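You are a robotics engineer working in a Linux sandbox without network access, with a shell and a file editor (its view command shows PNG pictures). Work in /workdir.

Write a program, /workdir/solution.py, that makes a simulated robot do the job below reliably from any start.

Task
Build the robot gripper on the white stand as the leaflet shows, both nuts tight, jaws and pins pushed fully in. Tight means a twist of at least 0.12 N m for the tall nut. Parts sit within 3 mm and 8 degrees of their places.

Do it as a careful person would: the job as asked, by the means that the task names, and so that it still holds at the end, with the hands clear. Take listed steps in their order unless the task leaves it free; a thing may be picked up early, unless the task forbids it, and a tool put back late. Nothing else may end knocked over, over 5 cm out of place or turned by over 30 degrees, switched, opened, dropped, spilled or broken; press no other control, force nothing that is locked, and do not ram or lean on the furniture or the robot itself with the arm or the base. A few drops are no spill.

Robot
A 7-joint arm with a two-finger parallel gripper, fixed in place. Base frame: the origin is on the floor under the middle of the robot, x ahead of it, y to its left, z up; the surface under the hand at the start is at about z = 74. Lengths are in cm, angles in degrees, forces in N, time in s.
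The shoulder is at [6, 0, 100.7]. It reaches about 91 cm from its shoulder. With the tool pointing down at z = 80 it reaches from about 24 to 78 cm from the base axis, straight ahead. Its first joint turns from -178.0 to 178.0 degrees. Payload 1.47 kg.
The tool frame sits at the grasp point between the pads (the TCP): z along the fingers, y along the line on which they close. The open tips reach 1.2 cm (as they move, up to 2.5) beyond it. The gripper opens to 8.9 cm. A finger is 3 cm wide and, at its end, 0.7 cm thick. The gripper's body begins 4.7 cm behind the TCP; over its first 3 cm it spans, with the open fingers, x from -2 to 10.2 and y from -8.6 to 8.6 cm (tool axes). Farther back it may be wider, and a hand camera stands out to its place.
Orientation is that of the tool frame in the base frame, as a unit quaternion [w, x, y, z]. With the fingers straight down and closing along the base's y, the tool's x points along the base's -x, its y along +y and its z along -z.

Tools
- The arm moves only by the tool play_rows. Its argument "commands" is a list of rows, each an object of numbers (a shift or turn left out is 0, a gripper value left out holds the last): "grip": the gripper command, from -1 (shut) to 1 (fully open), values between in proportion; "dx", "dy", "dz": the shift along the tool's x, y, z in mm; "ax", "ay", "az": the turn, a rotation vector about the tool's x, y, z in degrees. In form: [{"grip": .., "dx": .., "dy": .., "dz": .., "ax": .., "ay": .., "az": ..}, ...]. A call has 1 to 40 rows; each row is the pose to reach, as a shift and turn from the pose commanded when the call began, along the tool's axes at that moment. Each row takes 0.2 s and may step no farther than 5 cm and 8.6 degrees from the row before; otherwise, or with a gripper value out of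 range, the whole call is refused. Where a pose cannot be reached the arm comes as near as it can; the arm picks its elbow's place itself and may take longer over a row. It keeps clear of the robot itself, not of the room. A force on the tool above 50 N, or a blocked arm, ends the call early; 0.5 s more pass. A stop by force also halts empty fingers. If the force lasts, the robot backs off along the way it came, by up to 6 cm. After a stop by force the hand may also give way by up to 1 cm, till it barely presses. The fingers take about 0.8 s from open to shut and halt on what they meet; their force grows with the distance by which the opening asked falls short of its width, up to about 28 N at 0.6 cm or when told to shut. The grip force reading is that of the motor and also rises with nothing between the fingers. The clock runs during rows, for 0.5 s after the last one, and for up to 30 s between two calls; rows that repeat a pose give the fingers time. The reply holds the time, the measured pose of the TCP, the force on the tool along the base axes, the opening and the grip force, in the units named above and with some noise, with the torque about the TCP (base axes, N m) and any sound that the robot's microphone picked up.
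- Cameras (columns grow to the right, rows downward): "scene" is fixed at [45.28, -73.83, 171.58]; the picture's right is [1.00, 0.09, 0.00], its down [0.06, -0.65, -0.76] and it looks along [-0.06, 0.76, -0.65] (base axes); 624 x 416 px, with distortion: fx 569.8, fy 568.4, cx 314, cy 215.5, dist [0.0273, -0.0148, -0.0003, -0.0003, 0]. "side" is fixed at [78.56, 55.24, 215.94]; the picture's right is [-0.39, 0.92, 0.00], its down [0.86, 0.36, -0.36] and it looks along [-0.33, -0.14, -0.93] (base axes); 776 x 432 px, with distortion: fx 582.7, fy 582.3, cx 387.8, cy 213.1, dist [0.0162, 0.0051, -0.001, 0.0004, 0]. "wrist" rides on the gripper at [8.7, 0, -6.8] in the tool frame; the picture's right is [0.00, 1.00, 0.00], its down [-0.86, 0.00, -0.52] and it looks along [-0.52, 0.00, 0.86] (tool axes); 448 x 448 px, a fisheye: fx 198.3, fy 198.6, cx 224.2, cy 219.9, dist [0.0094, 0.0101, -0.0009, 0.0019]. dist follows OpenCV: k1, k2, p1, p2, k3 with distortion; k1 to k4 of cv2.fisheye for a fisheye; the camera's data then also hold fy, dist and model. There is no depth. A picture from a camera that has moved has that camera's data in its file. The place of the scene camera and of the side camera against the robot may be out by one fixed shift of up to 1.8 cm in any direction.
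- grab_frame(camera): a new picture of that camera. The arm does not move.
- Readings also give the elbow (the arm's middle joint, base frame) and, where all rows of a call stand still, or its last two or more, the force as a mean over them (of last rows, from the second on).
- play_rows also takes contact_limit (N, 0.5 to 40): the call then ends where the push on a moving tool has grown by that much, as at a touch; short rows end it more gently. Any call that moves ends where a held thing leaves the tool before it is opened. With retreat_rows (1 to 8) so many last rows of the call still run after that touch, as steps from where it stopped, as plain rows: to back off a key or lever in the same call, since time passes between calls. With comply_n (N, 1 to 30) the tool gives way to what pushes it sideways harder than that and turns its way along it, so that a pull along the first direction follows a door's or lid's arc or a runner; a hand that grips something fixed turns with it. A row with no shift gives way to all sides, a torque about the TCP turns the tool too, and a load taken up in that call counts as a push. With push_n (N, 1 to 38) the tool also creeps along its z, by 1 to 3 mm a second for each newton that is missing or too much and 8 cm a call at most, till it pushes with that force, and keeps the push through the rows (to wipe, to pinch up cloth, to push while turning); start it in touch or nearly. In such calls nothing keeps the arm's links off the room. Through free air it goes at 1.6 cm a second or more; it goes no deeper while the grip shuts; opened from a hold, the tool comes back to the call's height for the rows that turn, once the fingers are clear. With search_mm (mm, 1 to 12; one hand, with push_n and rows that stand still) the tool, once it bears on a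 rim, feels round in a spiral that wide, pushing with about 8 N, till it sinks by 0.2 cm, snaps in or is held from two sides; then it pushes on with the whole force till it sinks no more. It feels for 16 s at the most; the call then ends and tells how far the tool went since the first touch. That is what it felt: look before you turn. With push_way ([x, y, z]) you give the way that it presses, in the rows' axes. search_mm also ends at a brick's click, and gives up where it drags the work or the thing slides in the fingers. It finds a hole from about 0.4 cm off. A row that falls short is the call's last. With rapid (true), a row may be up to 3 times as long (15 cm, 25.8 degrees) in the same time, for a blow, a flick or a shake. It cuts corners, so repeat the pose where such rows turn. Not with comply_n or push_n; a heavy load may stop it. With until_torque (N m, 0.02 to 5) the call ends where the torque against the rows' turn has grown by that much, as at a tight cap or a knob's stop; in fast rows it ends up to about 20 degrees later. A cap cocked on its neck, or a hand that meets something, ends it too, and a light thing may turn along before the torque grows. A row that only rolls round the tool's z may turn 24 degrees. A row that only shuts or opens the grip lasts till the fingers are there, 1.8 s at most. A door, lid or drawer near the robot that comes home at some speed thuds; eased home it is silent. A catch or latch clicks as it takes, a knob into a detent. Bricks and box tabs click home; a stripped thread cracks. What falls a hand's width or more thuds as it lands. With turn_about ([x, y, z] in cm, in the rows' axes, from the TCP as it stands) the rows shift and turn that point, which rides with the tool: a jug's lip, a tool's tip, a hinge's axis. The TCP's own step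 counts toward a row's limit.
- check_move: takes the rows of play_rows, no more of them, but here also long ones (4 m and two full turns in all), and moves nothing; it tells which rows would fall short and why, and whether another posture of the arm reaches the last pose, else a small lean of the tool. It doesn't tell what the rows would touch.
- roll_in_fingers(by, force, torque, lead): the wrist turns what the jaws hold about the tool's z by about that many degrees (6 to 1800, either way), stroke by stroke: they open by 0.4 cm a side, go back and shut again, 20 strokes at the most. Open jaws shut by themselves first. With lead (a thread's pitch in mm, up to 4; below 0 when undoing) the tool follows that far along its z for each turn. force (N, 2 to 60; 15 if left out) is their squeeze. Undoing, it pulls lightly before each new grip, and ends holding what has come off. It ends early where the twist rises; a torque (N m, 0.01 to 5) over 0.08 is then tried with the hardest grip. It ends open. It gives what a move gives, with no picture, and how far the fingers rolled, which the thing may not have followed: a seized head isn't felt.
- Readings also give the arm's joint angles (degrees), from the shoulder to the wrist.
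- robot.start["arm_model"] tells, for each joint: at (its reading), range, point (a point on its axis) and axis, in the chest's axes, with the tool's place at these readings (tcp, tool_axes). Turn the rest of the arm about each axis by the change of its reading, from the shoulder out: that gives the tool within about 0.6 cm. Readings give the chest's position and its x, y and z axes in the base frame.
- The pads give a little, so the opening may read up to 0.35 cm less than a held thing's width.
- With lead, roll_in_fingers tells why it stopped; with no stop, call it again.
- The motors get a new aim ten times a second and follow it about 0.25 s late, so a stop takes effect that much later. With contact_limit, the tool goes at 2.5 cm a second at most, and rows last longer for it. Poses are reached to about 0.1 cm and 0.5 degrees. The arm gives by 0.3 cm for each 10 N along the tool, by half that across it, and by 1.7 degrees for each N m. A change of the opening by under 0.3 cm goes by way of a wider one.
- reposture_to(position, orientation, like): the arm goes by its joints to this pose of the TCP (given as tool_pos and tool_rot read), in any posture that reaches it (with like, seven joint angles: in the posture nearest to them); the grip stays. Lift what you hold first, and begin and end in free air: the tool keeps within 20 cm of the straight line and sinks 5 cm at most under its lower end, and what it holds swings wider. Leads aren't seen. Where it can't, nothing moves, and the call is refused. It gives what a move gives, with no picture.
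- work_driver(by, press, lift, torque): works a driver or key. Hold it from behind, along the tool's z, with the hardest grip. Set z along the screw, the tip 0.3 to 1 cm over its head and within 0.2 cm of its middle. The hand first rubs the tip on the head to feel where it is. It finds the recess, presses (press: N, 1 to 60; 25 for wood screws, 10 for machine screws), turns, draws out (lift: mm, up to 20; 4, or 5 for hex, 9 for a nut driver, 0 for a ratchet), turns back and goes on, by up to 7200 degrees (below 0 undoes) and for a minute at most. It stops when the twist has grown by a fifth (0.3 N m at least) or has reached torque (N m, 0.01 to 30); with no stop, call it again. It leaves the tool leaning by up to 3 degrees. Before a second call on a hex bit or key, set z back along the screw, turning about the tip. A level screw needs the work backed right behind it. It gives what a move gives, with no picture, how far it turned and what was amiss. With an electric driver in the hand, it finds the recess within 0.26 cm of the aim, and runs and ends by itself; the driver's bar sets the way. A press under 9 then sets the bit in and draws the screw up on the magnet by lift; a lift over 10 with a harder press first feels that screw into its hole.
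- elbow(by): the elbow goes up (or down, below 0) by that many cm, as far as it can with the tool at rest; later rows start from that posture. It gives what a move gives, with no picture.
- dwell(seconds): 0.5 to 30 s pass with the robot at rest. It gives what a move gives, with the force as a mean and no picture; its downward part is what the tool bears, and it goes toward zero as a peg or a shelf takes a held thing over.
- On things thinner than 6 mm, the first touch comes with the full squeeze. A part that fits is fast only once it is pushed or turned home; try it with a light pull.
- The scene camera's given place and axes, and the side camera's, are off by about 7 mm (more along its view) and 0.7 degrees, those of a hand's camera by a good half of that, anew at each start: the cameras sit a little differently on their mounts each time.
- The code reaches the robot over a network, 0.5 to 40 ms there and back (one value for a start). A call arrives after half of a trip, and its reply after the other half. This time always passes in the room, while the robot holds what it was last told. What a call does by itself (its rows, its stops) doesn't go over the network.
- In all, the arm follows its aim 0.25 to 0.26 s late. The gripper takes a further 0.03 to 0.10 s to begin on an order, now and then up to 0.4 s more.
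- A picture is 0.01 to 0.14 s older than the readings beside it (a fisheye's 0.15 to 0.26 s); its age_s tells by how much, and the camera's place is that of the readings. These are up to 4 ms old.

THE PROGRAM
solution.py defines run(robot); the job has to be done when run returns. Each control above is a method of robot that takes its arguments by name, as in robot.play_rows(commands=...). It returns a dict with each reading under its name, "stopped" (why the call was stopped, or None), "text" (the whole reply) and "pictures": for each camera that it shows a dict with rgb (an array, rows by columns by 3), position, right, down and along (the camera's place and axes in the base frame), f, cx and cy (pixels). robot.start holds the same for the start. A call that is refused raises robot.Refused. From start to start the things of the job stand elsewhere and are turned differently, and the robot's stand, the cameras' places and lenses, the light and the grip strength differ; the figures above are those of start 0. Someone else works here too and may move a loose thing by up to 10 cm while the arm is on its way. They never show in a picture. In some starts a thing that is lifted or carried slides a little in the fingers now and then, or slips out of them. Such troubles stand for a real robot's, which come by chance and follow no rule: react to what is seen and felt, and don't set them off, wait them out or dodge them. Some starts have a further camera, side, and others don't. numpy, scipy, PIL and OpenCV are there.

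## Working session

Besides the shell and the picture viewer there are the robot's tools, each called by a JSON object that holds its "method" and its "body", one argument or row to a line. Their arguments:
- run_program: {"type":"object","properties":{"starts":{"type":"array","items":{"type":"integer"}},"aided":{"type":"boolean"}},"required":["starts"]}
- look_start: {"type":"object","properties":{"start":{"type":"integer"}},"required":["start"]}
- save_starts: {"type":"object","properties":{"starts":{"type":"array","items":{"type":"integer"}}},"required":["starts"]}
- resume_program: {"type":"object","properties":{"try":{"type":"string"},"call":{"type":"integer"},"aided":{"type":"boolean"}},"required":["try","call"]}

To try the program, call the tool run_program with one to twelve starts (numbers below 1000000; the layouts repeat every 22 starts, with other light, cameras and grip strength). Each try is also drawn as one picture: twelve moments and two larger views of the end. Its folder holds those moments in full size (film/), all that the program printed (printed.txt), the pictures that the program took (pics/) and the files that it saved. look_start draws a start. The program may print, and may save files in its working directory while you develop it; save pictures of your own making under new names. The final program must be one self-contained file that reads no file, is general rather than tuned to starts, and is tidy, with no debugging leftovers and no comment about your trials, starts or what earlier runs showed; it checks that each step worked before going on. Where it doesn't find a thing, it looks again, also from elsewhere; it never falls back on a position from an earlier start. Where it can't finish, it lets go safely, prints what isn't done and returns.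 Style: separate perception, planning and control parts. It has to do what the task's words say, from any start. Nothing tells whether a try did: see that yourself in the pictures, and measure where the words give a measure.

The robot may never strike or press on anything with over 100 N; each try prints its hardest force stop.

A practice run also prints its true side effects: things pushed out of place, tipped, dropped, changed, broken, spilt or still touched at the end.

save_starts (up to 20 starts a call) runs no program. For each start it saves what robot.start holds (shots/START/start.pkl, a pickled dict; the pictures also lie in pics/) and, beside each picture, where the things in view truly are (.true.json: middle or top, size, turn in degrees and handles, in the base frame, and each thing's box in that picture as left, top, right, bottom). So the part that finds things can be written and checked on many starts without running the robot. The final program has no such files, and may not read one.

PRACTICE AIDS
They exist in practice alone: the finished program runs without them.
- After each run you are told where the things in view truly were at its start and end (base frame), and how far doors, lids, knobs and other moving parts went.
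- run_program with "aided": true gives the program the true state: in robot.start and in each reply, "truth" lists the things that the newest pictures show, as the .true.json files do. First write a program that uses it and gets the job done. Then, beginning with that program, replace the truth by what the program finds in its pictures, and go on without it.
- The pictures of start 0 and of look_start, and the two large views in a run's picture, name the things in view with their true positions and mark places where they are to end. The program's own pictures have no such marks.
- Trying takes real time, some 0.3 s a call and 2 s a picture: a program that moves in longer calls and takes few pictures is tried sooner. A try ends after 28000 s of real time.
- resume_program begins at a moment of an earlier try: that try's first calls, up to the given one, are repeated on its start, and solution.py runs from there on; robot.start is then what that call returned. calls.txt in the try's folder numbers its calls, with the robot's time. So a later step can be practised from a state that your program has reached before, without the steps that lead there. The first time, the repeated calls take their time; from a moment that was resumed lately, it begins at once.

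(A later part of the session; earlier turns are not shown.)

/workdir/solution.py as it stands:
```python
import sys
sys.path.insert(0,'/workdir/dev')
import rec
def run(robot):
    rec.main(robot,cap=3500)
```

```bash
cd /workdir; ls; ls runs | tail -30; grep " thumb \| stroke " runs/028_start*/log.txt | cut -c1-200 | head -150
```

```text
build.sh
data
dev
pics
runs
shots
solution.py
src
start0
021_start57
021_start58
021_start59
022_start2002
022_start2003
022_start2004
022_start2005
022_start2006
022_start2007
022_start2008
022_start2009
022_start2010
022_start2011
022_start2012
023_start2005
024_start2005
025_start2005
026_start2005
027_start2005
028_start2003
028_start2004
028_start2005
028_start2008
028_start2012
028_start2013
028_start2015
028_start2017
028_start23
028_start29
028_start34
runs/028_start2003/log.txt:#95 c392 t707 cpu55 stroke 0.18 False  -0.05 [-1.0, 2.5, -0.2] 27.30 1.64
runs/028_start2003/log.txt:#96 c396 t717 cpu55 stroke 0.18 False  -0.09 [0.3, 0.2, -0.2] 27.70 1.64
runs/028_start2003/log.txt:#97 c400 t726 cpu55 stroke 0.18 False  -0.10 [0.3, 0.8, -0.6] 28.20 1.63
runs/028_start2003/log.txt:#98 c404 t736 cpu55 stroke 0.18 False  -0.09 [-0.1, -0.6, 0.0] 27.60 1.63
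runs/028_start2003/log.txt:#99 c408 t745 cpu55 stroke 0.18 True stopped in row 11: 0.08 [-0.4, 0.1, 0.0] 27.70 1.64
runs/028_start2003/log.txt:#100 c412 t754 cpu55 stroke 0.18 False  -0.15 [-0.2, 0.7, 0.5] 27.70 1.66
runs/028_start2003/log.txt:#101 c416 t758 cpu55 stroke 0.13 True stopped in row 2: 0.02 [0.3, -0.1, -0.6] 28.20 1.65
runs/028_start2003/log.txt:#102 c420 t762 cpu55 stroke 0.13 True stopped in row 2: 0.07 [-0.2, 0.7, 0.3] 27.80 1.66
runs/028_start2003/log.txt:#103 c424 t766 cpu55 stroke 0.13 True stopped in row 3: 0.14 [0.8, 0.5, 0.3] 28.50 1.65
runs/028_start2003/log.txt:#104 c428 t769 cpu55 stroke 0.13 True stopped in row 2: 0.11 [-0.3, 0.7, 1.5] 27.80 1.64
runs/028_start2003/log.txt:#118 c478 t985 cpu59 stroke 0.18 True stopped in row 11: 0.06 [-0.9, -0.3, 0.9] 28.00 1.63
runs/028_start2003/log.txt:#119 c482 t992 cpu59 stroke 0.18 False  -0.13 [0.1, -0.1, 0.5] 27.60 1.63
runs/028_start2003/log.txt:#120 c486 t1000 cpu59 stroke 0.18 False  -0.10 [2.0, 1.8, 0.9] 28.20 1.63
runs/028_start2003/log.txt:#121 c490 t1005 cpu59 stroke 0.18 True stopped in row 3: 0.05 [-0.4, 1.1, -0.1] 27.30 1.63
runs/028_start2003/log.txt:#122 c494 t1013 cpu59 stroke 0.18 False  -0.15 [1.1, 4.3, 0.0] 27.40 1.65
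runs/028_start2003/log.txt:#123 c498 t1022 cpu59 stroke 0.18 False  -0.17 [0.8, 0.6, -0.7] 27.90 1.64
runs/028_start2003/log.txt:#124 c502 t1027 cpu59 stroke 0.13 True stopped in row 2: 0.08 [0.6, 0.0, -0.4] 27.10 1.64
runs/028_start2003/log.txt:#125 c506 t1030 cpu59 stroke 0.13 True stopped in row 2: 0.03 [-0.8, -0.5, -0.7] 27.60 1.62
runs/028_start2003/log.txt:#126 c510 t1034 cpu59 stroke 0.13 True stopped in row 2: 0.04 [0.4, -1.7, 0.1] 26.90 1.63
runs/028_start2003/log.txt:#127 c514 t1038 cpu59 stroke 0.13 True stopped in row 2: 0.08 [0.0, -0.5, 0.3] 27.80 1.65
runs/028_start2004/log.txt:#102 c442 t774 cpu62 stroke 0.18 False  -0.08 [-0.7, -0.2, 0.1] 27.10 1.64
runs/028_start2004/log.txt:#103 c446 t784 cpu62 stroke 0.18 False  -0.07 [-0.3, -1.4, 1.3] 27.10 1.63
runs/028_start2004/log.txt:#104 c450 t792 cpu62 stroke 0.18 False  -0.06 [0.2, 0.0, -0.8] 26.30 1.61
runs/028_start2004/log.txt:#105 c454 t800 cpu62 stroke 0.18 False  -0.06 [0.4, 2.2, 0.5] 27.40 1.64
runs/028_start2004/log.txt:#106 c458 t809 cpu62 stroke 0.18 False  -0.01 [-1.3, -0.7, -0.2] 27.70 1.63
runs/028_start2004/log.txt:#107 c462 t818 cpu62 stroke 0.18 False  -0.03 [0.0, 0.3, -0.7] 26.70 1.66
runs/028_start2004/log.txt:#108 c466 t824 cpu62 stroke 0.13 True stopped in row 5: 0.08 [-1.9, -0.6, -0.6] 26.60 1.65
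runs/028_start2004/log.txt:#109 c470 t828 cpu62 stroke 0.13 True stopped in row 3: 0.05 [0.7, -0.7, -0.2] 27.20 1.64
runs/028_start2004/log.txt:#110 c474 t837 cpu62 stroke 0.13 True stopped in row 16: 0.03 [-0.6, 0.7, 0.7] 27.00 1.64
runs/028_start2004/log.txt:#111 c478 t841 cpu62 stroke 0.13 True stopped in row 2: -0.06 [0.1, -0.1, 0.3] 27.10 1.63
runs/028_start2004/log.txt:#125 c527 t1056 cpu66 stroke 0.18 False  -0.08 [2.8, 0.0, -0.2] 26.60 1.62
runs/028_start2004/log.txt:#126 c531 t1065 cpu66 stroke 0.18 False  -0.10 [3.0, -0.1, -0.1] 27.00 1.63
runs/028_start2004/log.txt:#127 c535 t1075 cpu66 stroke 0.18 False  -0.10 [0.0, 0.0, 0.6] 27.50 1.64
runs/028_start2004/log.txt:#128 c539 t1083 cpu66 stroke 0.18 False  -0.13 [-0.7, 0.5, -0.1] 26.80 1.65
runs/028_start2004/log.txt:#129 c543 t1092 cpu66 stroke 0.18 False  -0.13 [-0.1, -0.3, 0.2] 27.40 1.64
runs/028_start2004/log.txt:#130 c547 t1100 cpu66 stroke 0.18 False  -0.09 [1.1, 0.0, 0.7] 26.50 1.66
runs/028_start2004/log.txt:#131 c551 t1105 cpu66 stroke 0.13 True stopped in row 3: 0.00 [-0.9, 0.3, -0.7] 26.70 1.65
runs/028_start2004/log.txt:#132 c555 t1113 cpu66 stroke 0.13 False  -0.07 [0.5, 0.5, 0.3] 27.30 1.64
runs/028_start2004/log.txt:#133 c559 t1118 cpu66 stroke 0.13 True stopped in row 2: -0.00 [0.2, -0.6, 0.6] 26.50 1.65
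runs/028_start2004/log.txt:#134 c563 t1126 cpu66 stroke 0.13 True stopped in row 16: 0.05 [0.3, 0.1, -0.3] 26.50 1.68
runs/028_start2005/log.txt:#105 c426 t779 cpu55 stroke 0.18 False  -0.09 [-0.1, 1.0, 0.7] 20.30 1.66
runs/028_start2005/log.txt:#106 c430 t787 cpu55 stroke 0.18 False  -0.02 [-0.7, -0.3, -0.1] 20.40 1.65
runs/028_start2005/log.txt:#107 c434 t794 cpu55 stroke 0.18 False  -0.04 [0.2, 0.4, -0.1] 20.00 1.62
runs/028_start2005/log.txt:#108 c438 t802 cpu55 stroke 0.18 False  -0.07 [-1.3, -0.1, -0.2] 19.90 1.65
runs/028_start2005/log.txt:#109 c442 t811 cpu55 stroke 0.18 False  -0.07 [-0.3, -0.5, 0.9] 19.90 1.60
runs/028_start2005/log.txt:#110 c446 t820 cpu55 stroke 0.18 False  -0.09 [0.2, 0.2, 0.2] 19.80 1.63
runs/028_start2005/log.txt:#111 c450 t828 cpu55 stroke 0.13 False  -0.06 [-0.5, -0.3, 0.1] 19.80 1.63
runs/028_start2005/log.txt:#112 c454 t837 cpu55 stroke 0.13 False  -0.07 [0.4, 0.4, 1.0] 19.60 1.63
runs/028_start2005/log.txt:#113 c458 t845 cpu55 stroke 0.13 False  -0.03 [-2.8, 1.1, 0.3] 20.10 1.62
runs/028_start2005/log.txt:#114 c462 t852 cpu55 stroke 0.13 False  -0.03 [0.3, 0.9, 0.6] 19.80 1.63
runs/028_start2005/log.txt:#115 c470 t864 cpu55 thumb 1 -1.42 36.74 -1.30 [0.17 0.03 0.02] None None
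runs/028_start2005/log.txt:#116 c471 t866 cpu55 thumb 1 1.82 35.78 -2.30 [0.16 0.04 0.02] None None
runs/028_start2005/log.txt:#117 c472 t867 cpu55 thumb 1 6.43 35.00 -5.80 [0.17 0.06 0.03] None None
runs/028_start2005/log.txt:#118 c473 t868 cpu55 thumb 1 8.74 35.95 -7.00 [0.17 0.07 0.03] None None
runs/028_start2005/log.txt:#119 c474 t870 cpu55 thumb 1 13.18 35.26 -8.60 [0.18 0.12 0.07] None None
runs/028_start2005/log.txt:#133 c523 t1086 cpu59 stroke 0.18 False  -0.04 [0.4, -0.2, -0.3] 20.20 1.63
runs/028_start2005/log.txt:#134 c527 t1095 cpu59 stroke 0.18 False  -0.01 [0.1, 0.4, -0.3] 19.90 1.66
runs/028_start2005/log.txt:#135 c531 t1103 cpu59 stroke 0.18 False  -0.03 [0.4, 0.1, -0.8] 20.20 1.61
runs/028_start2005/log.txt:#136 c535 t1112 cpu59 stroke 0.18 False  0.01 [0.5, 0.4, 0.2] 20.00 1.64
runs/028_start2005/log.txt:#137 c539 t1120 cpu60 stroke 0.18 False  -0.05 [-0.2, 0.7, -0.2] 19.90 1.66
runs/028_start2005/log.txt:#138 c543 t1129 cpu60 stroke 0.18 False  -0.02 [-0.9, 0.9, -0.2] 19.30 1.63
runs/028_start2005/log.txt:#139 c547 t1140 cpu60 stroke 0.13 False  -0.01 [-0.5, 0.6, -0.2] 20.20 1.63
runs/028_start2005/log.txt:#140 c551 t1149 cpu60 stroke 0.13 False  -0.03 [-0.8, 0.8, 0.2] 19.90 1.65
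runs/028_start2005/log.txt:#141 c555 t1158 cpu60 stroke 0.13 False  -0.03 [-0.2, 0.8, -0.1] 19.60 1.64
runs/028_start2005/log.txt:#142 c559 t1167 cpu60 stroke 0.13 False  -0.06 [-0.5, 0.8, -0.7] 20.20 1.66
runs/028_start2005/log.txt:#143 c567 t1179 cpu60 thumb 1 0.17 35.40 1.10 [ 0.18 -0.01  0.09] None None
runs/028_start2005/log.txt:#144 c568 t1181 cpu60 thumb 1 2.71 35.15 -0.10 [ 0.18 -0.01  0.09] None None
runs/028_start2005/log.txt:#145 c569 t1182 cpu60 thumb 1 6.89 36.07 -2.30 [0.19 0.01 0.1 ] None None
runs/028_start2005/log.txt:#146 c570 t1184 cpu60 thumb 1 10.98 35.02 -3.70 [0.18 0.03 0.1 ] None None
runs/028_start2005/log.txt:#147 c571 t1185 cpu60 thumb 1 13.07 36.29 -6.00 [0.19 0.05 0.11] None None
runs/028_start2008/log.txt:#102 c428 t742 cpu52 stroke 0.18 False  -0.08 [-2.4, 2.7, 1.3] 23.90 1.63
runs/028_start2008/log.txt:#103 c432 t752 cpu52 stroke 0.18 False  -0.04 [-0.2, -2.4, 0.3] 23.20 1.63
runs/028_start2008/log.txt:#104 c436 t762 cpu52 stroke 0.18 False  -0.10 [-2.0, 0.9, 1.0] 23.90 1.65
runs/028_start2008/log.txt:#105 c440 t773 cpu52 stroke 0.18 False  -0.08 [-2.7, 0.4, 1.9] 23.80 1.63
runs/028_start2008/log.txt:#106 c444 t782 cpu52 stroke 0.18 False  -0.12 [1.4, 1.4, -0.5] 23.40 1.65
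runs/028_start2008/log.txt:#107 c448 t792 cpu52 stroke 0.18 False  -0.12 [-1.7, -0.2, -0.1] 24.00 1.64
runs/028_start2008/log.txt:#108 c452 t802 cpu52 stroke 0.13 True stopped in row 12: 0.06 [0.8, 0.0, -0.3] 24.30 1.65
runs/028_start2008/log.txt:#109 c456 t807 cpu52 stroke 0.13 True stopped in row 3: 0.09 [-0.3, -0.1, 0.6] 23.90 1.63
runs/028_start2008/log.txt:#110 c460 t816 cpu52 stroke 0.13 False  -0.07 [0.3, 0.7, 0.2] 24.10 1.65
runs/028_start2008/log.txt:#111 c464 t825 cpu52 stroke 0.13 False  -0.06 [-2.2, 2.2, 0.8] 24.30 1.65
runs/028_start2008/log.txt:#145 c654 t1230 cpu76 stroke 0.18 False  -0.06 [0.7, -0.7, 0.3] 24.00 1.62
runs/028_start2008/log.txt:#146 c658 t1240 cpu76 stroke 0.18 False  -0.07 [2.0, 0.8, 0.3] 23.90 1.62
runs/028_start2008/log.txt:#147 c662 t1249 cpu76 stroke 0.18 False  -0.02 [-1.0, 2.4, 0.4] 23.50 1.65
runs/028_start2008/log.txt:#148 c666 t1259 cpu76 stroke 0.18 False  -0.06 [-1.7, 0.7, 2.0] 23.40 1.64
runs/028_start2008/log.txt:#149 c670 t1268 cpu76 stroke 0.18 False  -0.07 [-2.9, 1.8, 1.8] 23.90 1.63
runs/028_start2008/log.txt:#150 c674 t1279 cpu76 stroke 0.18 False  -0.09 [-5.9, 4.0, 2.8] 24.10 1.62
runs/028_start2008/log.txt:#151 c678 t1287 cpu76 stroke 0.13 True stopped in row 9: 0.04 [-1.2, 0.8, 0.5] 23.90 1.63
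runs/028_start2008/log.txt:#152 c682 t1291 cpu76 stroke 0.13 True stopped in row 2: 0.02 [0.5, -0.5, 0.0] 23.60 1.63
runs/028_start2008/log.txt:#153 c686 t1301 cpu76 stroke 0.13 False  -0.07 [-1.0, 1.0, 2.8] 24.70 1.64
runs/028_start2008/log.txt:#154 c690 t1306 cpu76 stroke 0.13 True stopped in row 2: -0.04 [0.3, 0.1, 0.0] 24.10 1.66
runs/028_start2012/log.txt:#94 c371 t684 cpu56 stroke 0.18 False  -0.02 [-0.9, 1.0, 0.0] 28.00 1.65
runs/028_start2012/log.txt:#95 c375 t694 cpu56 stroke 0.18 False  -0.07 [1.8, -2.0, 0.3] 28.20 1.65
runs/028_start2012/log.txt:#96 c379 t704 cpu56 stroke 0.18 False  -0.08 [-2.5, 2.8, 0.2] 27.70 1.65
runs/028_start2012/log.txt:#97 c383 t712 cpu56 stroke 0.18 False  -0.03 [-2.6, 2.0, 1.4] 28.10 1.65
runs/028_start2012/log.txt:#98 c387 t721 cpu56 stroke 0.18 False  -0.07 [-0.5, -0.3, -0.3] 28.30 1.66
runs/028_start2012/log.txt:#99 c391 t731 cpu56 stroke 0.18 False  -0.01 [0.5, -0.3, 0.2] 27.60 1.63
runs/028_start2012/log.txt:#100 c395 t738 cpu56 stroke 0.13 True stopped in row 5: 0.04 [0.7, 0.3, 0.6] 28.00 1.62
runs/028_start2012/log.txt:#101 c399 t742 cpu56 stroke 0.13 True stopped in row 2: 0.07 [0.3, -1.0, 0.0] 27.90 1.63
runs/028_start2012/log.txt:#102 c403 t745 cpu56 stroke 0.13 True stopped in row 3: 0.08 [0.0, 0.3, -0.1] 27.80 1.66
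runs/028_start2012/log.txt:#103 c407 t754 cpu56 stroke 0.13 True stopped in row 16: 0.06 [-0.4, -1.1, 0.0] 28.30 1.64
runs/028_start2012/log.txt:#117 c458 t976 cpu60 stroke 0.18 False  -0.05 [1.8, -1.7, 0.1] 28.00 1.61
runs/028_start2012/log.txt:#118 c462 t984 cpu60 stroke 0.18 False  -0.05 [0.2, -0.4, 0.5] 27.80 1.64
runs/028_start2012/log.txt:#119 c466 t994 cpu60 stroke 0.18 False  -0.04 [-1.1, -0.1, 0.3] 27.90 1.64
runs/028_start2012/log.txt:#120 c470 t1004 cpu60 stroke 0.18 False  -0.07 [-2.4, 0.4, 0.4] 28.10 1.64
runs/028_start2012/log.txt:#121 c474 t1013 cpu60 stroke 0.18 False  -0.09 [-0.3, 0.2, 0.2] 27.80 1.65
runs/028_start2012/log.txt:#122 c478 t1022 cpu60 stroke 0.18 False  -0.06 [1.8, -2.7, -0.6] 27.40 1.64
runs/028_start2012/log.txt:#123 c482 t1030 cpu60 stroke 0.13 True stopped in row 10: 0.05 [0.0, -1.0, 0.5] 27.80 1.62
runs/028_start2012/log.txt:#124 c486 t1039 cpu60 stroke 0.13 False  -0.10 [2.2, 2.6, 0.6] 27.80 1.66
runs/028_start2012/log.txt:#125 c490 t1044 cpu60 stroke 0.13 True stopped in row 3: 0.04 [-0.3, -0.1, 0.2] 27.70 1.64
runs/028_start2012/log.txt:#126 c494 t1052 cpu60 stroke 0.13 True stopped in row 16: 0.06 [0.6, 0.3, -0.3] 28.40 1.63
runs/028_start2013/log.txt:#102 c411 t736 cpu55 stroke 0.18 False  -0.10 [0.5, 0.1, 0.3] 27.30 1.64
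runs/028_start2013/log.txt:#103 c415 t745 cpu55 stroke 0.18 False  -0.09 [0.1, 0.2, -0.2] 27.90 1.64
runs/028_start2013/log.txt:#104 c419 t755 cpu55 stroke 0.18 False  -0.10 [2.2, 0.6, 1.0] 28.00 1.63
runs/028_start2013/log.txt:#105 c423 t764 cpu55 stroke 0.18 False  -0.09 [-0.4, 0.7, -0.1] 28.10 1.65
runs/028_start2013/log.txt:#106 c427 t774 cpu55 stroke 0.18 False  -0.12 [-2.2, 1.5, -0.9] 28.10 1.62
runs/028_start2013/log.txt:#107 c431 t783 cpu55 stroke 0.18 False  -0.10 [2.2, 2.3, 0.1] 27.70 1.64
runs/028_start2013/log.txt:#108 c435 t788 cpu55 stroke 0.13 True stopped in row 2: 0.07 [0.4, 0.1, -0.3] 28.40 1.64
runs/028_start2013/log.txt:#109 c439 t793 cpu55 stroke 0.13 True stopped in row 2: -0.02 [-0.2, -0.4, 0.1] 27.90 1.63
runs/028_start2013/log.txt:#110 c443 t796 cpu55 stroke 0.13 True stopped in row 2: 0.11 [0.1, 0.6, 0.4] 27.70 1.65
runs/028_start2013/log.txt:#111 c447 t800 cpu55 stroke 0.13 True stopped in row 2: 0.11 [-0.3, 0.1, 0.2] 27.70 1.66
runs/028_start2013/log.txt:#125 c497 t1016 cpu59 stroke 0.18 False  -0.12 [1.7, 1.8, 0.5] 27.90 1.64
runs/028_start2013/log.txt:#126 c501 t1024 cpu59 stroke 0.18 False  -0.05 [0.4, -0.1, -0.5] 28.50 1.65
runs/028_start2013/log.txt:#127 c505 t1034 cpu59 stroke 0.18 False  -0.10 [2.3, 3.0, 0.1] 27.90 1.63
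runs/028_start2013/log.txt:#128 c509 t1044 cpu59 stroke 0.18 False  -0.09 [3.1, 2.1, 0.5] 27.10 1.63
runs/028_start2013/log.txt:#129 c513 t1054 cpu59 stroke 0.18 False  -0.11 [-1.2, 2.1, 0.7] 28.10 1.63
runs/028_start2013/log.txt:#130 c517 t1064 cpu59 stroke 0.18 False  -0.09 [3.9, 2.8, 0.6] 27.70 1.64
runs/028_start2013/log.txt:#131 c521 t1074 cpu59 stroke 0.13 False  -0.18 [2.6, 1.5, 0.5] 26.80 1.63
runs/028_start2013/log.txt:#132 c525 t1082 cpu59 stroke 0.13 True stopped in row 11: 0.10 [1.0, 1.0, -0.2] 28.40 1.65
runs/028_start2013/log.txt:#133 c529 t1087 cpu59 stroke 0.13 True stopped in row 2: 0.06 [1.0, 0.8, 0.5] 27.20 1.62
runs/028_start2013/log.txt:#134 c533 t1090 cpu59 stroke 0.13 True stopped in row 2: 0.05 [-0.3, 0.5, -0.2] 27.90 1.65
runs/028_start2015/log.txt:#105 c437 t762 cpu54 stroke 0.18 True stopped in row 14: 0.02 [0.2, 0.0, -0.2] 27.80 1.62
runs/028_start2015/log.txt:#106 c441 t765 cpu54 stroke 0.18 True stopped in row 3: 0.03 [0.3, 0.3, -0.2] 28.20 1.63
runs/028_start2015/log.txt:#107 c445 t773 cpu55 stroke 0.18 False  -0.09 [-1.7, -1.1, 1.2] 27.40 1.62
runs/028_start2015/log.txt:#108 c449 t778 cpu55 stroke 0.18 True stopped in row 3: 0.03 [-1.4, -0.2, 0.2] 27.70 1.64
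runs/028_start2015/log.txt:#109 c453 t786 cpu55 stroke 0.18 False  -0.03 [0.2, -0.1, -0.3] 27.90 1.64
runs/028_start2015/log.txt:#110 c457 t796 cpu55 stroke 0.18 False  -0.07 [-1.1, -0.5, 2.8] 28.00 1.65
runs/028_start2015/log.txt:#111 c461 t801 cpu55 stroke 0.13 True stopped in row 2: 0.01 [0.2, 0.3, -0.2] 27.90 1.62
runs/028_start2015/log.txt:#112 c465 t804 cpu55 stroke 0.13 True stopped in row 2: -0.03 [-0.4, 0.5, -0.1] 27.50 1.63
runs/028_start2015/log.txt:#113 c469 t808 cpu55 stroke 0.13 True stopped in row 2: 0.09 [0.6, 0.2, -1.0] 28.50 1.65
runs/028_start2015/log.txt:#114 c473 t812 cpu55 stroke 0.13 True stopped in row 2: 0.09 [-0.6, 0.5, -0.2] 28.40 1.66
runs/028_start2015/log.txt:#128 c522 t1030 cpu58 stroke 0.18 True stopped in row 15: 0.05 [-0.7, 0.8, -0.4] 27.90 1.64
runs/028_start2015/log.txt:#129 c526 t1040 cpu58 stroke 0.18 False  -0.12 [-0.3, -0.6, -0.1] 28.20 1.62
runs/028_start2015/log.txt:#130 c530 t1049 cpu58 stroke 0.18 False  -0.14 [-2.4, -1.5, -0.4] 27.50 1.64
runs/028_start2015/log.txt:#131 c534 t1054 cpu58 stroke 0.18 True stopped in row 3: 0.07 [0.5, 0.1, 0.5] 28.00 1.63
runs/028_start2015/log.txt:#132 c538 t1063 cpu58 stroke 0.18 False  -0.14 [2.8, 0.1, 0.6] 27.60 1.66
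runs/028_start2015/log.txt:#133 c542 t1072 cpu58 stroke 0.18 False  -0.13 [1.9, 1.5, 0.0] 27.90 1.64
runs/028_start2015/log.txt:#134 c546 t1077 cpu58 stroke 0.13 True stopped in row 2: 0.05 [-0.3, 0.0, -0.1] 27.50 1.66
runs/028_start2015/log.txt:#135 c550 t1081 cpu58 stroke 0.13 True stopped in row 2: 0.08 [0.3, -0.4, 0.1] 27.70 1.64
runs/028_start2015/log.txt:#136 c554 t1084 cpu58 stroke 0.13 True stopped in row 2: 0.04 [0.6, -0.9, 1.3] 27.70 1.62
runs/028_start2015/log.txt:#137 c558 t1088 cpu58 stroke 0.13 True stopped in row 2: 0.06 [0.3, -0.6, 0.4] 28.00 1.65
```

```bash
cd /workdir; cat build.sh; ./build.sh final; cp solution.py dev/final_v3.py; wc -l solution.py src/*; grep -n "note(" solution.py; cat src/43_builder.py
```

```text
#!/bin/bash
# concatenates src/*.py into dev/lib.py; "final" writes solution.py without note(...) lines; "dev [args]" writes the logging stub
cd /workdir; python3 - "$1" "$2" <<'P'
import glob,sys,re
s='\n\n\n'.join(open(f).read().strip('\n') for f in sorted(glob.glob('src/*.py')))+'\n'
open('dev/lib.py','w').write(s)
f=''.join(l for l in s.splitlines(True) if not re.search(r'\bnote\(',l))
open('dev/final.py','w').write(f)
if sys.argv[1]=='final': open('solution.py','w').write(f)
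if sys.argv[1]=='dev': open('solution.py','w').write(f"import sys\nsys.path.insert(0,'/workdir/dev')\nimport rec\ndef run(robot):\n    rec.main(robot,{sys.argv[2]})\n")
P
  2698 solution.py
   113 src/00_head.py
   194 src/10_solids.py
   110 src/11_shapes.py
   138 src/12_kinds.py
   291 src/20_views.py
   318 src/21_locate.py
    64 src/22_bench.py
   245 src/30_kinematics.py
   241 src/31_grasps.py
   265 src/32_steps.py
   120 src/40_arm.py
   134 src/41_hand.py
   200 src/42_eyes.py
   272 src/43_builder.py
  5403 total
ATTEMPTS = 14
FULLY_IN, CLEARLY_OUT = 0.23, 0.38
SNUG_TWIST, TIGHT_TWIST, MOST_TWIST = 0.10, 0.13, 0.18
NUT_RADIUS = 0.8


class Builder:
    """Carries out the leaflet's steps, and checks each one by touch and by sight."""

    def __init__(self, arm, kinematics, scene):
        self.arm, self.kinematics, self.scene = arm, kinematics, scene
        self.planner = Planner(kinematics, scene)
        self.hand = Hand(arm, kinematics, scene)
        self.eyes = Eyes(self.hand)
        self.tight = {}           # for each fitted nut, whether it has stood the twist

    def attempt(self, title, action, *arguments):
        """Repeats an action till it reports success, and tidies up after each mishap."""
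        for _ in range(ATTEMPTS):
            try:
                self.free_hand()
                if action(*arguments):
                    return True
            except (Mishap, ValueError, self.arm.robot.Refused) as mishap:
                print(f"{title}: {mishap}")
                note("MISHAP", str(mishap))
        return False

    def free_hand(self):
        """Puts down whatever is still in the hand."""
        hand = self.hand
        if hand.held:
            hand.check_hold()
        if hand.held:
            hold = self.planner.put_back(hand.held, self.arm.pose, hand.in_hand, hand.width)
            hand.set_down(hold or hand.origin)

    def take(self, part, hold):
        self.hand.hover(hold)
        self.eyes.confirm(part)
        self.hand.grasp(part, hold)

    def shift_aside(self, part, transfer):
        """Brings a part to a spot on the table, if that is still free."""
        spot = apply(transfer.leave.part, part.kind.solid.middle)
        if self.eyes.review(self.eyes.look_at(spot, count=2, distance=22), spot):
            raise Mishap("something on the table has been moved")
        self.take(part, transfer.take)
        self.hand.set_down(transfer.leave)

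    def clear_stand(self, part):
        """Takes a part away from the stand's side while that is still easy."""
        if part.pose is not None and self.planner.will_be_walled_in(part):
            self.eyes.locate(part)
            if transfer := self.planner.set_aside(part):
                note("plan", part.kind.name, "walled", transfer.cost, transfer.take.width)
                self.shift_aside(part, transfer)
        return True

    def work_on(self, step):
        """Makes one move toward a step. Returns whether the step is done."""
        scene, part = self.scene, self.planner.part_for(step)
        if step.is_near(part, scene):
            self.eyes.inspect(step, part)
            if not step.screwed and self.accept(step, part):
                return True
        if part.pose is None or not step.has_begun(part, scene):
            self.eyes.locate(part)
        move = self.planner.next_move(step, part)
        if move and move.part is not part:
            self.eyes.locate(move.part)
            move = self.planner.next_move(step, part)
        if not move:
            raise Mishap(f"the hand has no room at the {part.kind.name}")
        note("plan", move.part.kind.name, move.final, move.transfer.cost, move.transfer.take.width, angle_between(move.transfer.take.tool[:3, 2], -Z), angle_between(move.transfer.leave.tool[:3, 2], -Z))
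        if not move.final:
            self.shift_aside(move.part, move.transfer)
            return False
        self.fit(step, part, move.transfer)
        self.eyes.inspect(step, part)
        if not self.accept(step, part):
            raise Mishap("the part does not sit in its place")
        return True

    def fit(self, step, part, transfer):
        """Takes a part, puts it in its place and lets go."""
        hand, hold = self.hand, transfer.leave
        begun = step.has_begun(part, self.scene)
        self.take(part, transfer.take)
        if not begun:
            hand.carry_to(shift(step.stand_off(self.scene)) @ hand.aim(hold))
            self.eyes.follow_held()
        self.scene.reserved[step.title] = part.kind.solid, step.seat_in(self.scene)
        for spiral in (3, 5):
            if self.insert(step, hand.aim(hold), spiral, 0.15 if begun else 0.35):
                break
            self.eyes.follow_held()
        else:
            raise Mishap("the part does not go in")
        if step.screwed:
            self.screw_down(step, hold)
            self.tight[step.title] = self.tighten(step, hold)
        else:
            hand.release(hold.opening)

    def insert(self, step, goal, spiral, tolerance):
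        """Guides the held part in, feeling for the way in a spiral where it catches, and pushes it
        home. If that fails, draws it back and returns False."""
        arm, way = self.arm, step.way_in(self.scene)

        def remaining():
            return (goal - arm.measured)[:3, 3] @ way

        def on_track():
            beside = np.linalg.norm(np.cross((goal - arm.measured)[:3, 3], way))
            return beside < 0.9 and remaining() > -0.7 - step.drop

        stages = (step.travel + 0.6, 0.5), (step.travel - 0.4, 0.15), (-0.2 if step.push else 0, 0.4)
        for short, pace in stages:
            if short < remaining() and arm.move(shift(-short * way) @ goal, step=pace, contact_limit=5):
                break
        note("in", arm.reading["stopped"] is not None, remaining(), arm.reading["ft_force"])
        before = np.inf
        while tolerance < remaining() < before - 0.25 and on_track():
            before = remaining()
            arm.press(way, 8 if before > 0.6 else max(step.push, 8))
            note("press", remaining(), arm.reading["ft_force"], arm.reading.get("heard"))
            if remaining() > max(tolerance, before - 0.3):
                arm.press(way, max(step.push, 8), search_mm=spiral)
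                note("search", remaining(), arm.reading["ft_force"], arm.reading.get("heard"), (arm.reading["stopped"] or "")[17:50])
        if not on_track() or remaining() > min(0.65 * step.travel, 1.0):
            self.hand.go(shift((remaining() - step.travel - 0.6) * way) @ arm.pose, step=0.5)
            self.hand.go(shift((step.travel + 0.6) * way + step.stand_off(self.scene)) @ arm.pose, step=0.5)
            return False
        if step.push:
            arm.press(way, step.push)
            note("push", remaining(), arm.reading["ft_force"], arm.reading.get("heard"))
        return True

    def screw_down(self, step, hold):
        """Turns the nut down by its head till it is snug, with the fingertips clear of the guide."""
        arm, hand = self.arm, self.hand
        nut, seat = hand.held, step.seat_in(self.scene)
        height = np.clip((arm.measured @ hand.in_hand - seat)[2, 3], 0, step.drop)
        nut.pose, hand.held = shift(height * Z) @ seat, None
        arm.set_gap(hold.opening)
        head = seat[:3, 3] + (1.8 + tip_reach(hold.width)) * Z
        hand.go(shift(head + height * Z - arm.pose[:3, 3]) @ arm.pose)
        for _ in range(5):
            resists = arm.roll(by=1800, force=28, torque=SNUG_TWIST, lead=1.0)
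            note("roll", arm.reading["fingers rolled"], arm.reading["stopped"], arm.measured[:3, 3] - head)
            hand.go(raised(arm.pose, head[2]))
            if resists:
                return
        hand.release(hold.opening)
        raise Mishap("the nut does not come down")

    def tighten(self, step, hold):
        """Tightens a snug nut between the fingers or, if they slip too soon, with their edge.
        Returns whether it has stood the twist that is asked for."""
        foot = step.seat_in(self.scene)[:3, 3]
        head = foot + (1.6 + tip_reach(hold.width)) * Z
        for _ in range(6):
            self.stroke(head, hold.opening, MOST_TWIST)
        stood = sum(self.stroke(head, hold.opening, TIGHT_TWIST) for _ in range(4))
        self.hand.release(hold.opening)
        return stood >= 2 or any(self.thumb(foot + 2.15 * Z, side) for side in (1, -1) * 3)

    def stroke(self, head, opening, twist):
        """Turns a nut on slowly with the hardest grip. Returns whether a twist was reached."""
        arm = self.arm
        stroke = turn(45 * Z)
        begin = shift(head - arm.pose[:3, 3]) @ arm.pose
        self.hand.go(begin @ inverse(stroke) if arm.joints[6] > 0 else begin)
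        arm.set_gap(0)
        reached = arm.follow(line(arm.pose, arm.pose @ stroke, 1.0, 3.0), until_torque=twist)
        note("stroke", twist, reached, (arm.reading["stopped"] or "")[:18], np.array(arm.reading["torque"]) @ arm.pose[:3, 2], arm.reading["ft_force"], arm.reading["grip_force"], arm.gap)
        arm.set_gap(opening)
        return reached

    def thumb(self, head, side):
        """Rolls a nut on from one side with the edge of the shut fingers, as a thumb would. Returns
        whether the drag on its rim has come up to the twist that is asked for."""
        arm = self.arm
        way = side * unit(np.cross(Z, head - self.kinematics.shoulder))
        onward = np.cross(Z, way)
        touch = pushing_pose(self.kinematics, head - NUT_RADIUS * way - 0.5 * onward, way)
        self.hand.fly_to(shift(-0.6 * way) @ touch, gap=0)
        arm.move(shift(0.3 * way) @ touch, step=0.15, contact_limit=3)
        twist = 0
        for rows, stride in [(12, 0)] + [(5, 0.2)] * 10:
            gone = (arm.measured - touch)[:3, 3]
            if twist >= TIGHT_TWIST or gone @ onward > 0.8 or gone @ way > 0.5:
                break
            arm.press(way, 36, rows, stride * onward)
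            twist = -onward @ arm.reading["ft_force"] * NUT_RADIUS / 100
            note("thumb", side, 100 * twist, -way @ arm.reading["ft_force"], arm.reading["ft_force"][2], np.array([way, onward, Z]) @ (arm.measured - touch)[:3, 3], arm.reading["stopped"], arm.reading.get("heard"))
        self.hand.go(shift(-3.5 * way) @ arm.pose, step=0.4)
        return twist >= TIGHT_TWIST

    def accept(self, step, part):
        """Counts a step as done if its part has been seen in its place."""
        if part.pose is None or not step.is_seated(part, self.scene):
            return False
        part.pose = step.squared(part.pose, self.scene)
        self.scene.fitted[step.title] = part
        return True

    def stands_out(self, step, allowed=CLEARLY_OUT):
        """Whether a fitted jaw or pin is not fully in."""
        part = self.scene.fitted.get(step.title)
        return bool(step.tail and part and step.misfit(part, self.scene)[0] > allowed)

    def push_home(self, step):
        """Pushes a fitted jaw or pin with the shut fingers. Returns whether it is felt, or else
        seen, to be at its stop."""
        arm, scene, part = self.arm, self.scene, self.scene.fitted[step.title]
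        way = step.way_in(scene)
        touch = pushing_pose(self.kinematics, apply(step.seat_in(scene), step.tail), way)
        short = step.misfit(part, scene)[0]
        self.hand.fly_to(shift(-(max(short, 0) + 1.0) * way) @ touch, gap=0)
        arm.move(shift(0.5 * way) @ touch, step=0.15, contact_limit=4)
        arm.press(way, 12)
        depth = (arm.measured - touch)[:3, 3] @ way
        note("home", step.title, depth, arm.reading["ft_force"])
        self.hand.go(shift(-1.0 * way) @ arm.pose, step=0.5)
        if 0.03 < depth < 0.5:
            step.slide(scene, short)
        else:
            self.eyes.follow_fitted(self.eyes.look_at(part.middle, slant=step.slant))
        return not self.stands_out(step, FULLY_IN)

    def undone(self):
        return [step for step in STEPS if step.title not in self.scene.fitted or self.stands_out(step)]

    def build(self):
        """Goes through the steps in their order, and stops at one that cannot be done."""
        note("STEP", -1, "surveyed")
        for part in self.scene.loose():
            self.attempt("clearing the stand", self.clear_stand, part)
        for _ in range(2 * len(STEPS)):
            step = self.undone()[0]
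            note("STEP", STEPS.index(step), step.title)
            if not self.attempt(step.title, self.push_home if self.stands_out(step) else self.work_on, step):
                return
            if not self.undone():
                note("STEP", 17, "home")
                for step in reversed(STEPS):
                    if step.tail:
                        self.attempt(step.title, self.push_home, step)
                self.attempt("last look", self.eyes.audit)
            if not self.undone():
                return

    def stand_clear(self):
        self.hand.fly_to(waiting_pose(self.scene.stand), OPEN_GAP)
        return True


def run(robot):
    stand, _ = find_stand_roughly([View(picture) for picture in robot.start["pictures"].values()])
    scene = Scene(stand, stand @ shift(0, 18, TABLE_IN_STAND))
    builder = Builder(Arm(robot), Kinematics(robot.start), scene)
    note("BUILDER", builder=builder)
    try:
        if builder.attempt("survey", builder.eyes.survey):
            builder.build()
    finally:
        builder.attempt("standing clear", builder.stand_clear)
        undone = [step.title for step in builder.undone()]
        undone += [f"tightening the {title}" for title, tight in builder.tight.items() if not tight]
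        print("Not done: " + ", ".join(undone) if undone else "The gripper is built.")
```

```bash
cd /workdir; grep -c " thumb " runs/028_start*/log.txt; for s in 23 29 34 2017; do grep " thumb " runs/028_start$s/log.txt | cut -c1-120; done; cat runs/028_start*/printed.txt | head -60
```

```text
runs/028_start2003/log.txt:0
runs/028_start2004/log.txt:0
runs/028_start2005/log.txt:10
runs/028_start2008/log.txt:0
runs/028_start2012/log.txt:0
runs/028_start2013/log.txt:0
runs/028_start2015/log.txt:0
runs/028_start2017/log.txt:0
runs/028_start23/log.txt:11
runs/028_start29/log.txt:0
runs/028_start34/log.txt:0
#124 c498 t872 cpu51 thumb 1 0.34 35.44 -0.50 [ 0.16  0.05 -0.01] None None
#125 c499 t874 cpu51 thumb 1 2.55 35.96 -2.20 [0.16 0.06 0.  ] None None
#126 c500 t876 cpu51 thumb 1 8.13 36.51 -6.50 [0.16 0.09 0.  ] None None
#127 c501 t877 cpu51 thumb 1 9.86 35.88 -7.70 [0.16 0.1  0.01] None None
#128 c502 t879 cpu51 thumb 1 12.26 36.01 -7.50 [0.17 0.17 0.04] None None
#129 c503 t880 cpu52 thumb 1 14.43 37.23 -2.40 [0.13 0.23 0.1 ] None None
#153 c598 t1185 cpu56 thumb 1 -0.74 35.82 1.40 [ 0.16 -0.    0.09] None None
#154 c599 t1186 cpu56 thumb 1 2.49 36.90 -0.40 [0.16 0.01 0.09] None None
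#155 c600 t1188 cpu56 thumb 1 6.41 35.62 -3.80 [0.16 0.03 0.1 ] None None
#156 c601 t1189 cpu56 thumb 1 10.18 37.05 -4.90 [0.17 0.05 0.1 ] None None
#157 c602 t1191 cpu56 thumb 1 13.62 35.73 -7.30 [0.15 0.06 0.11] None None
```

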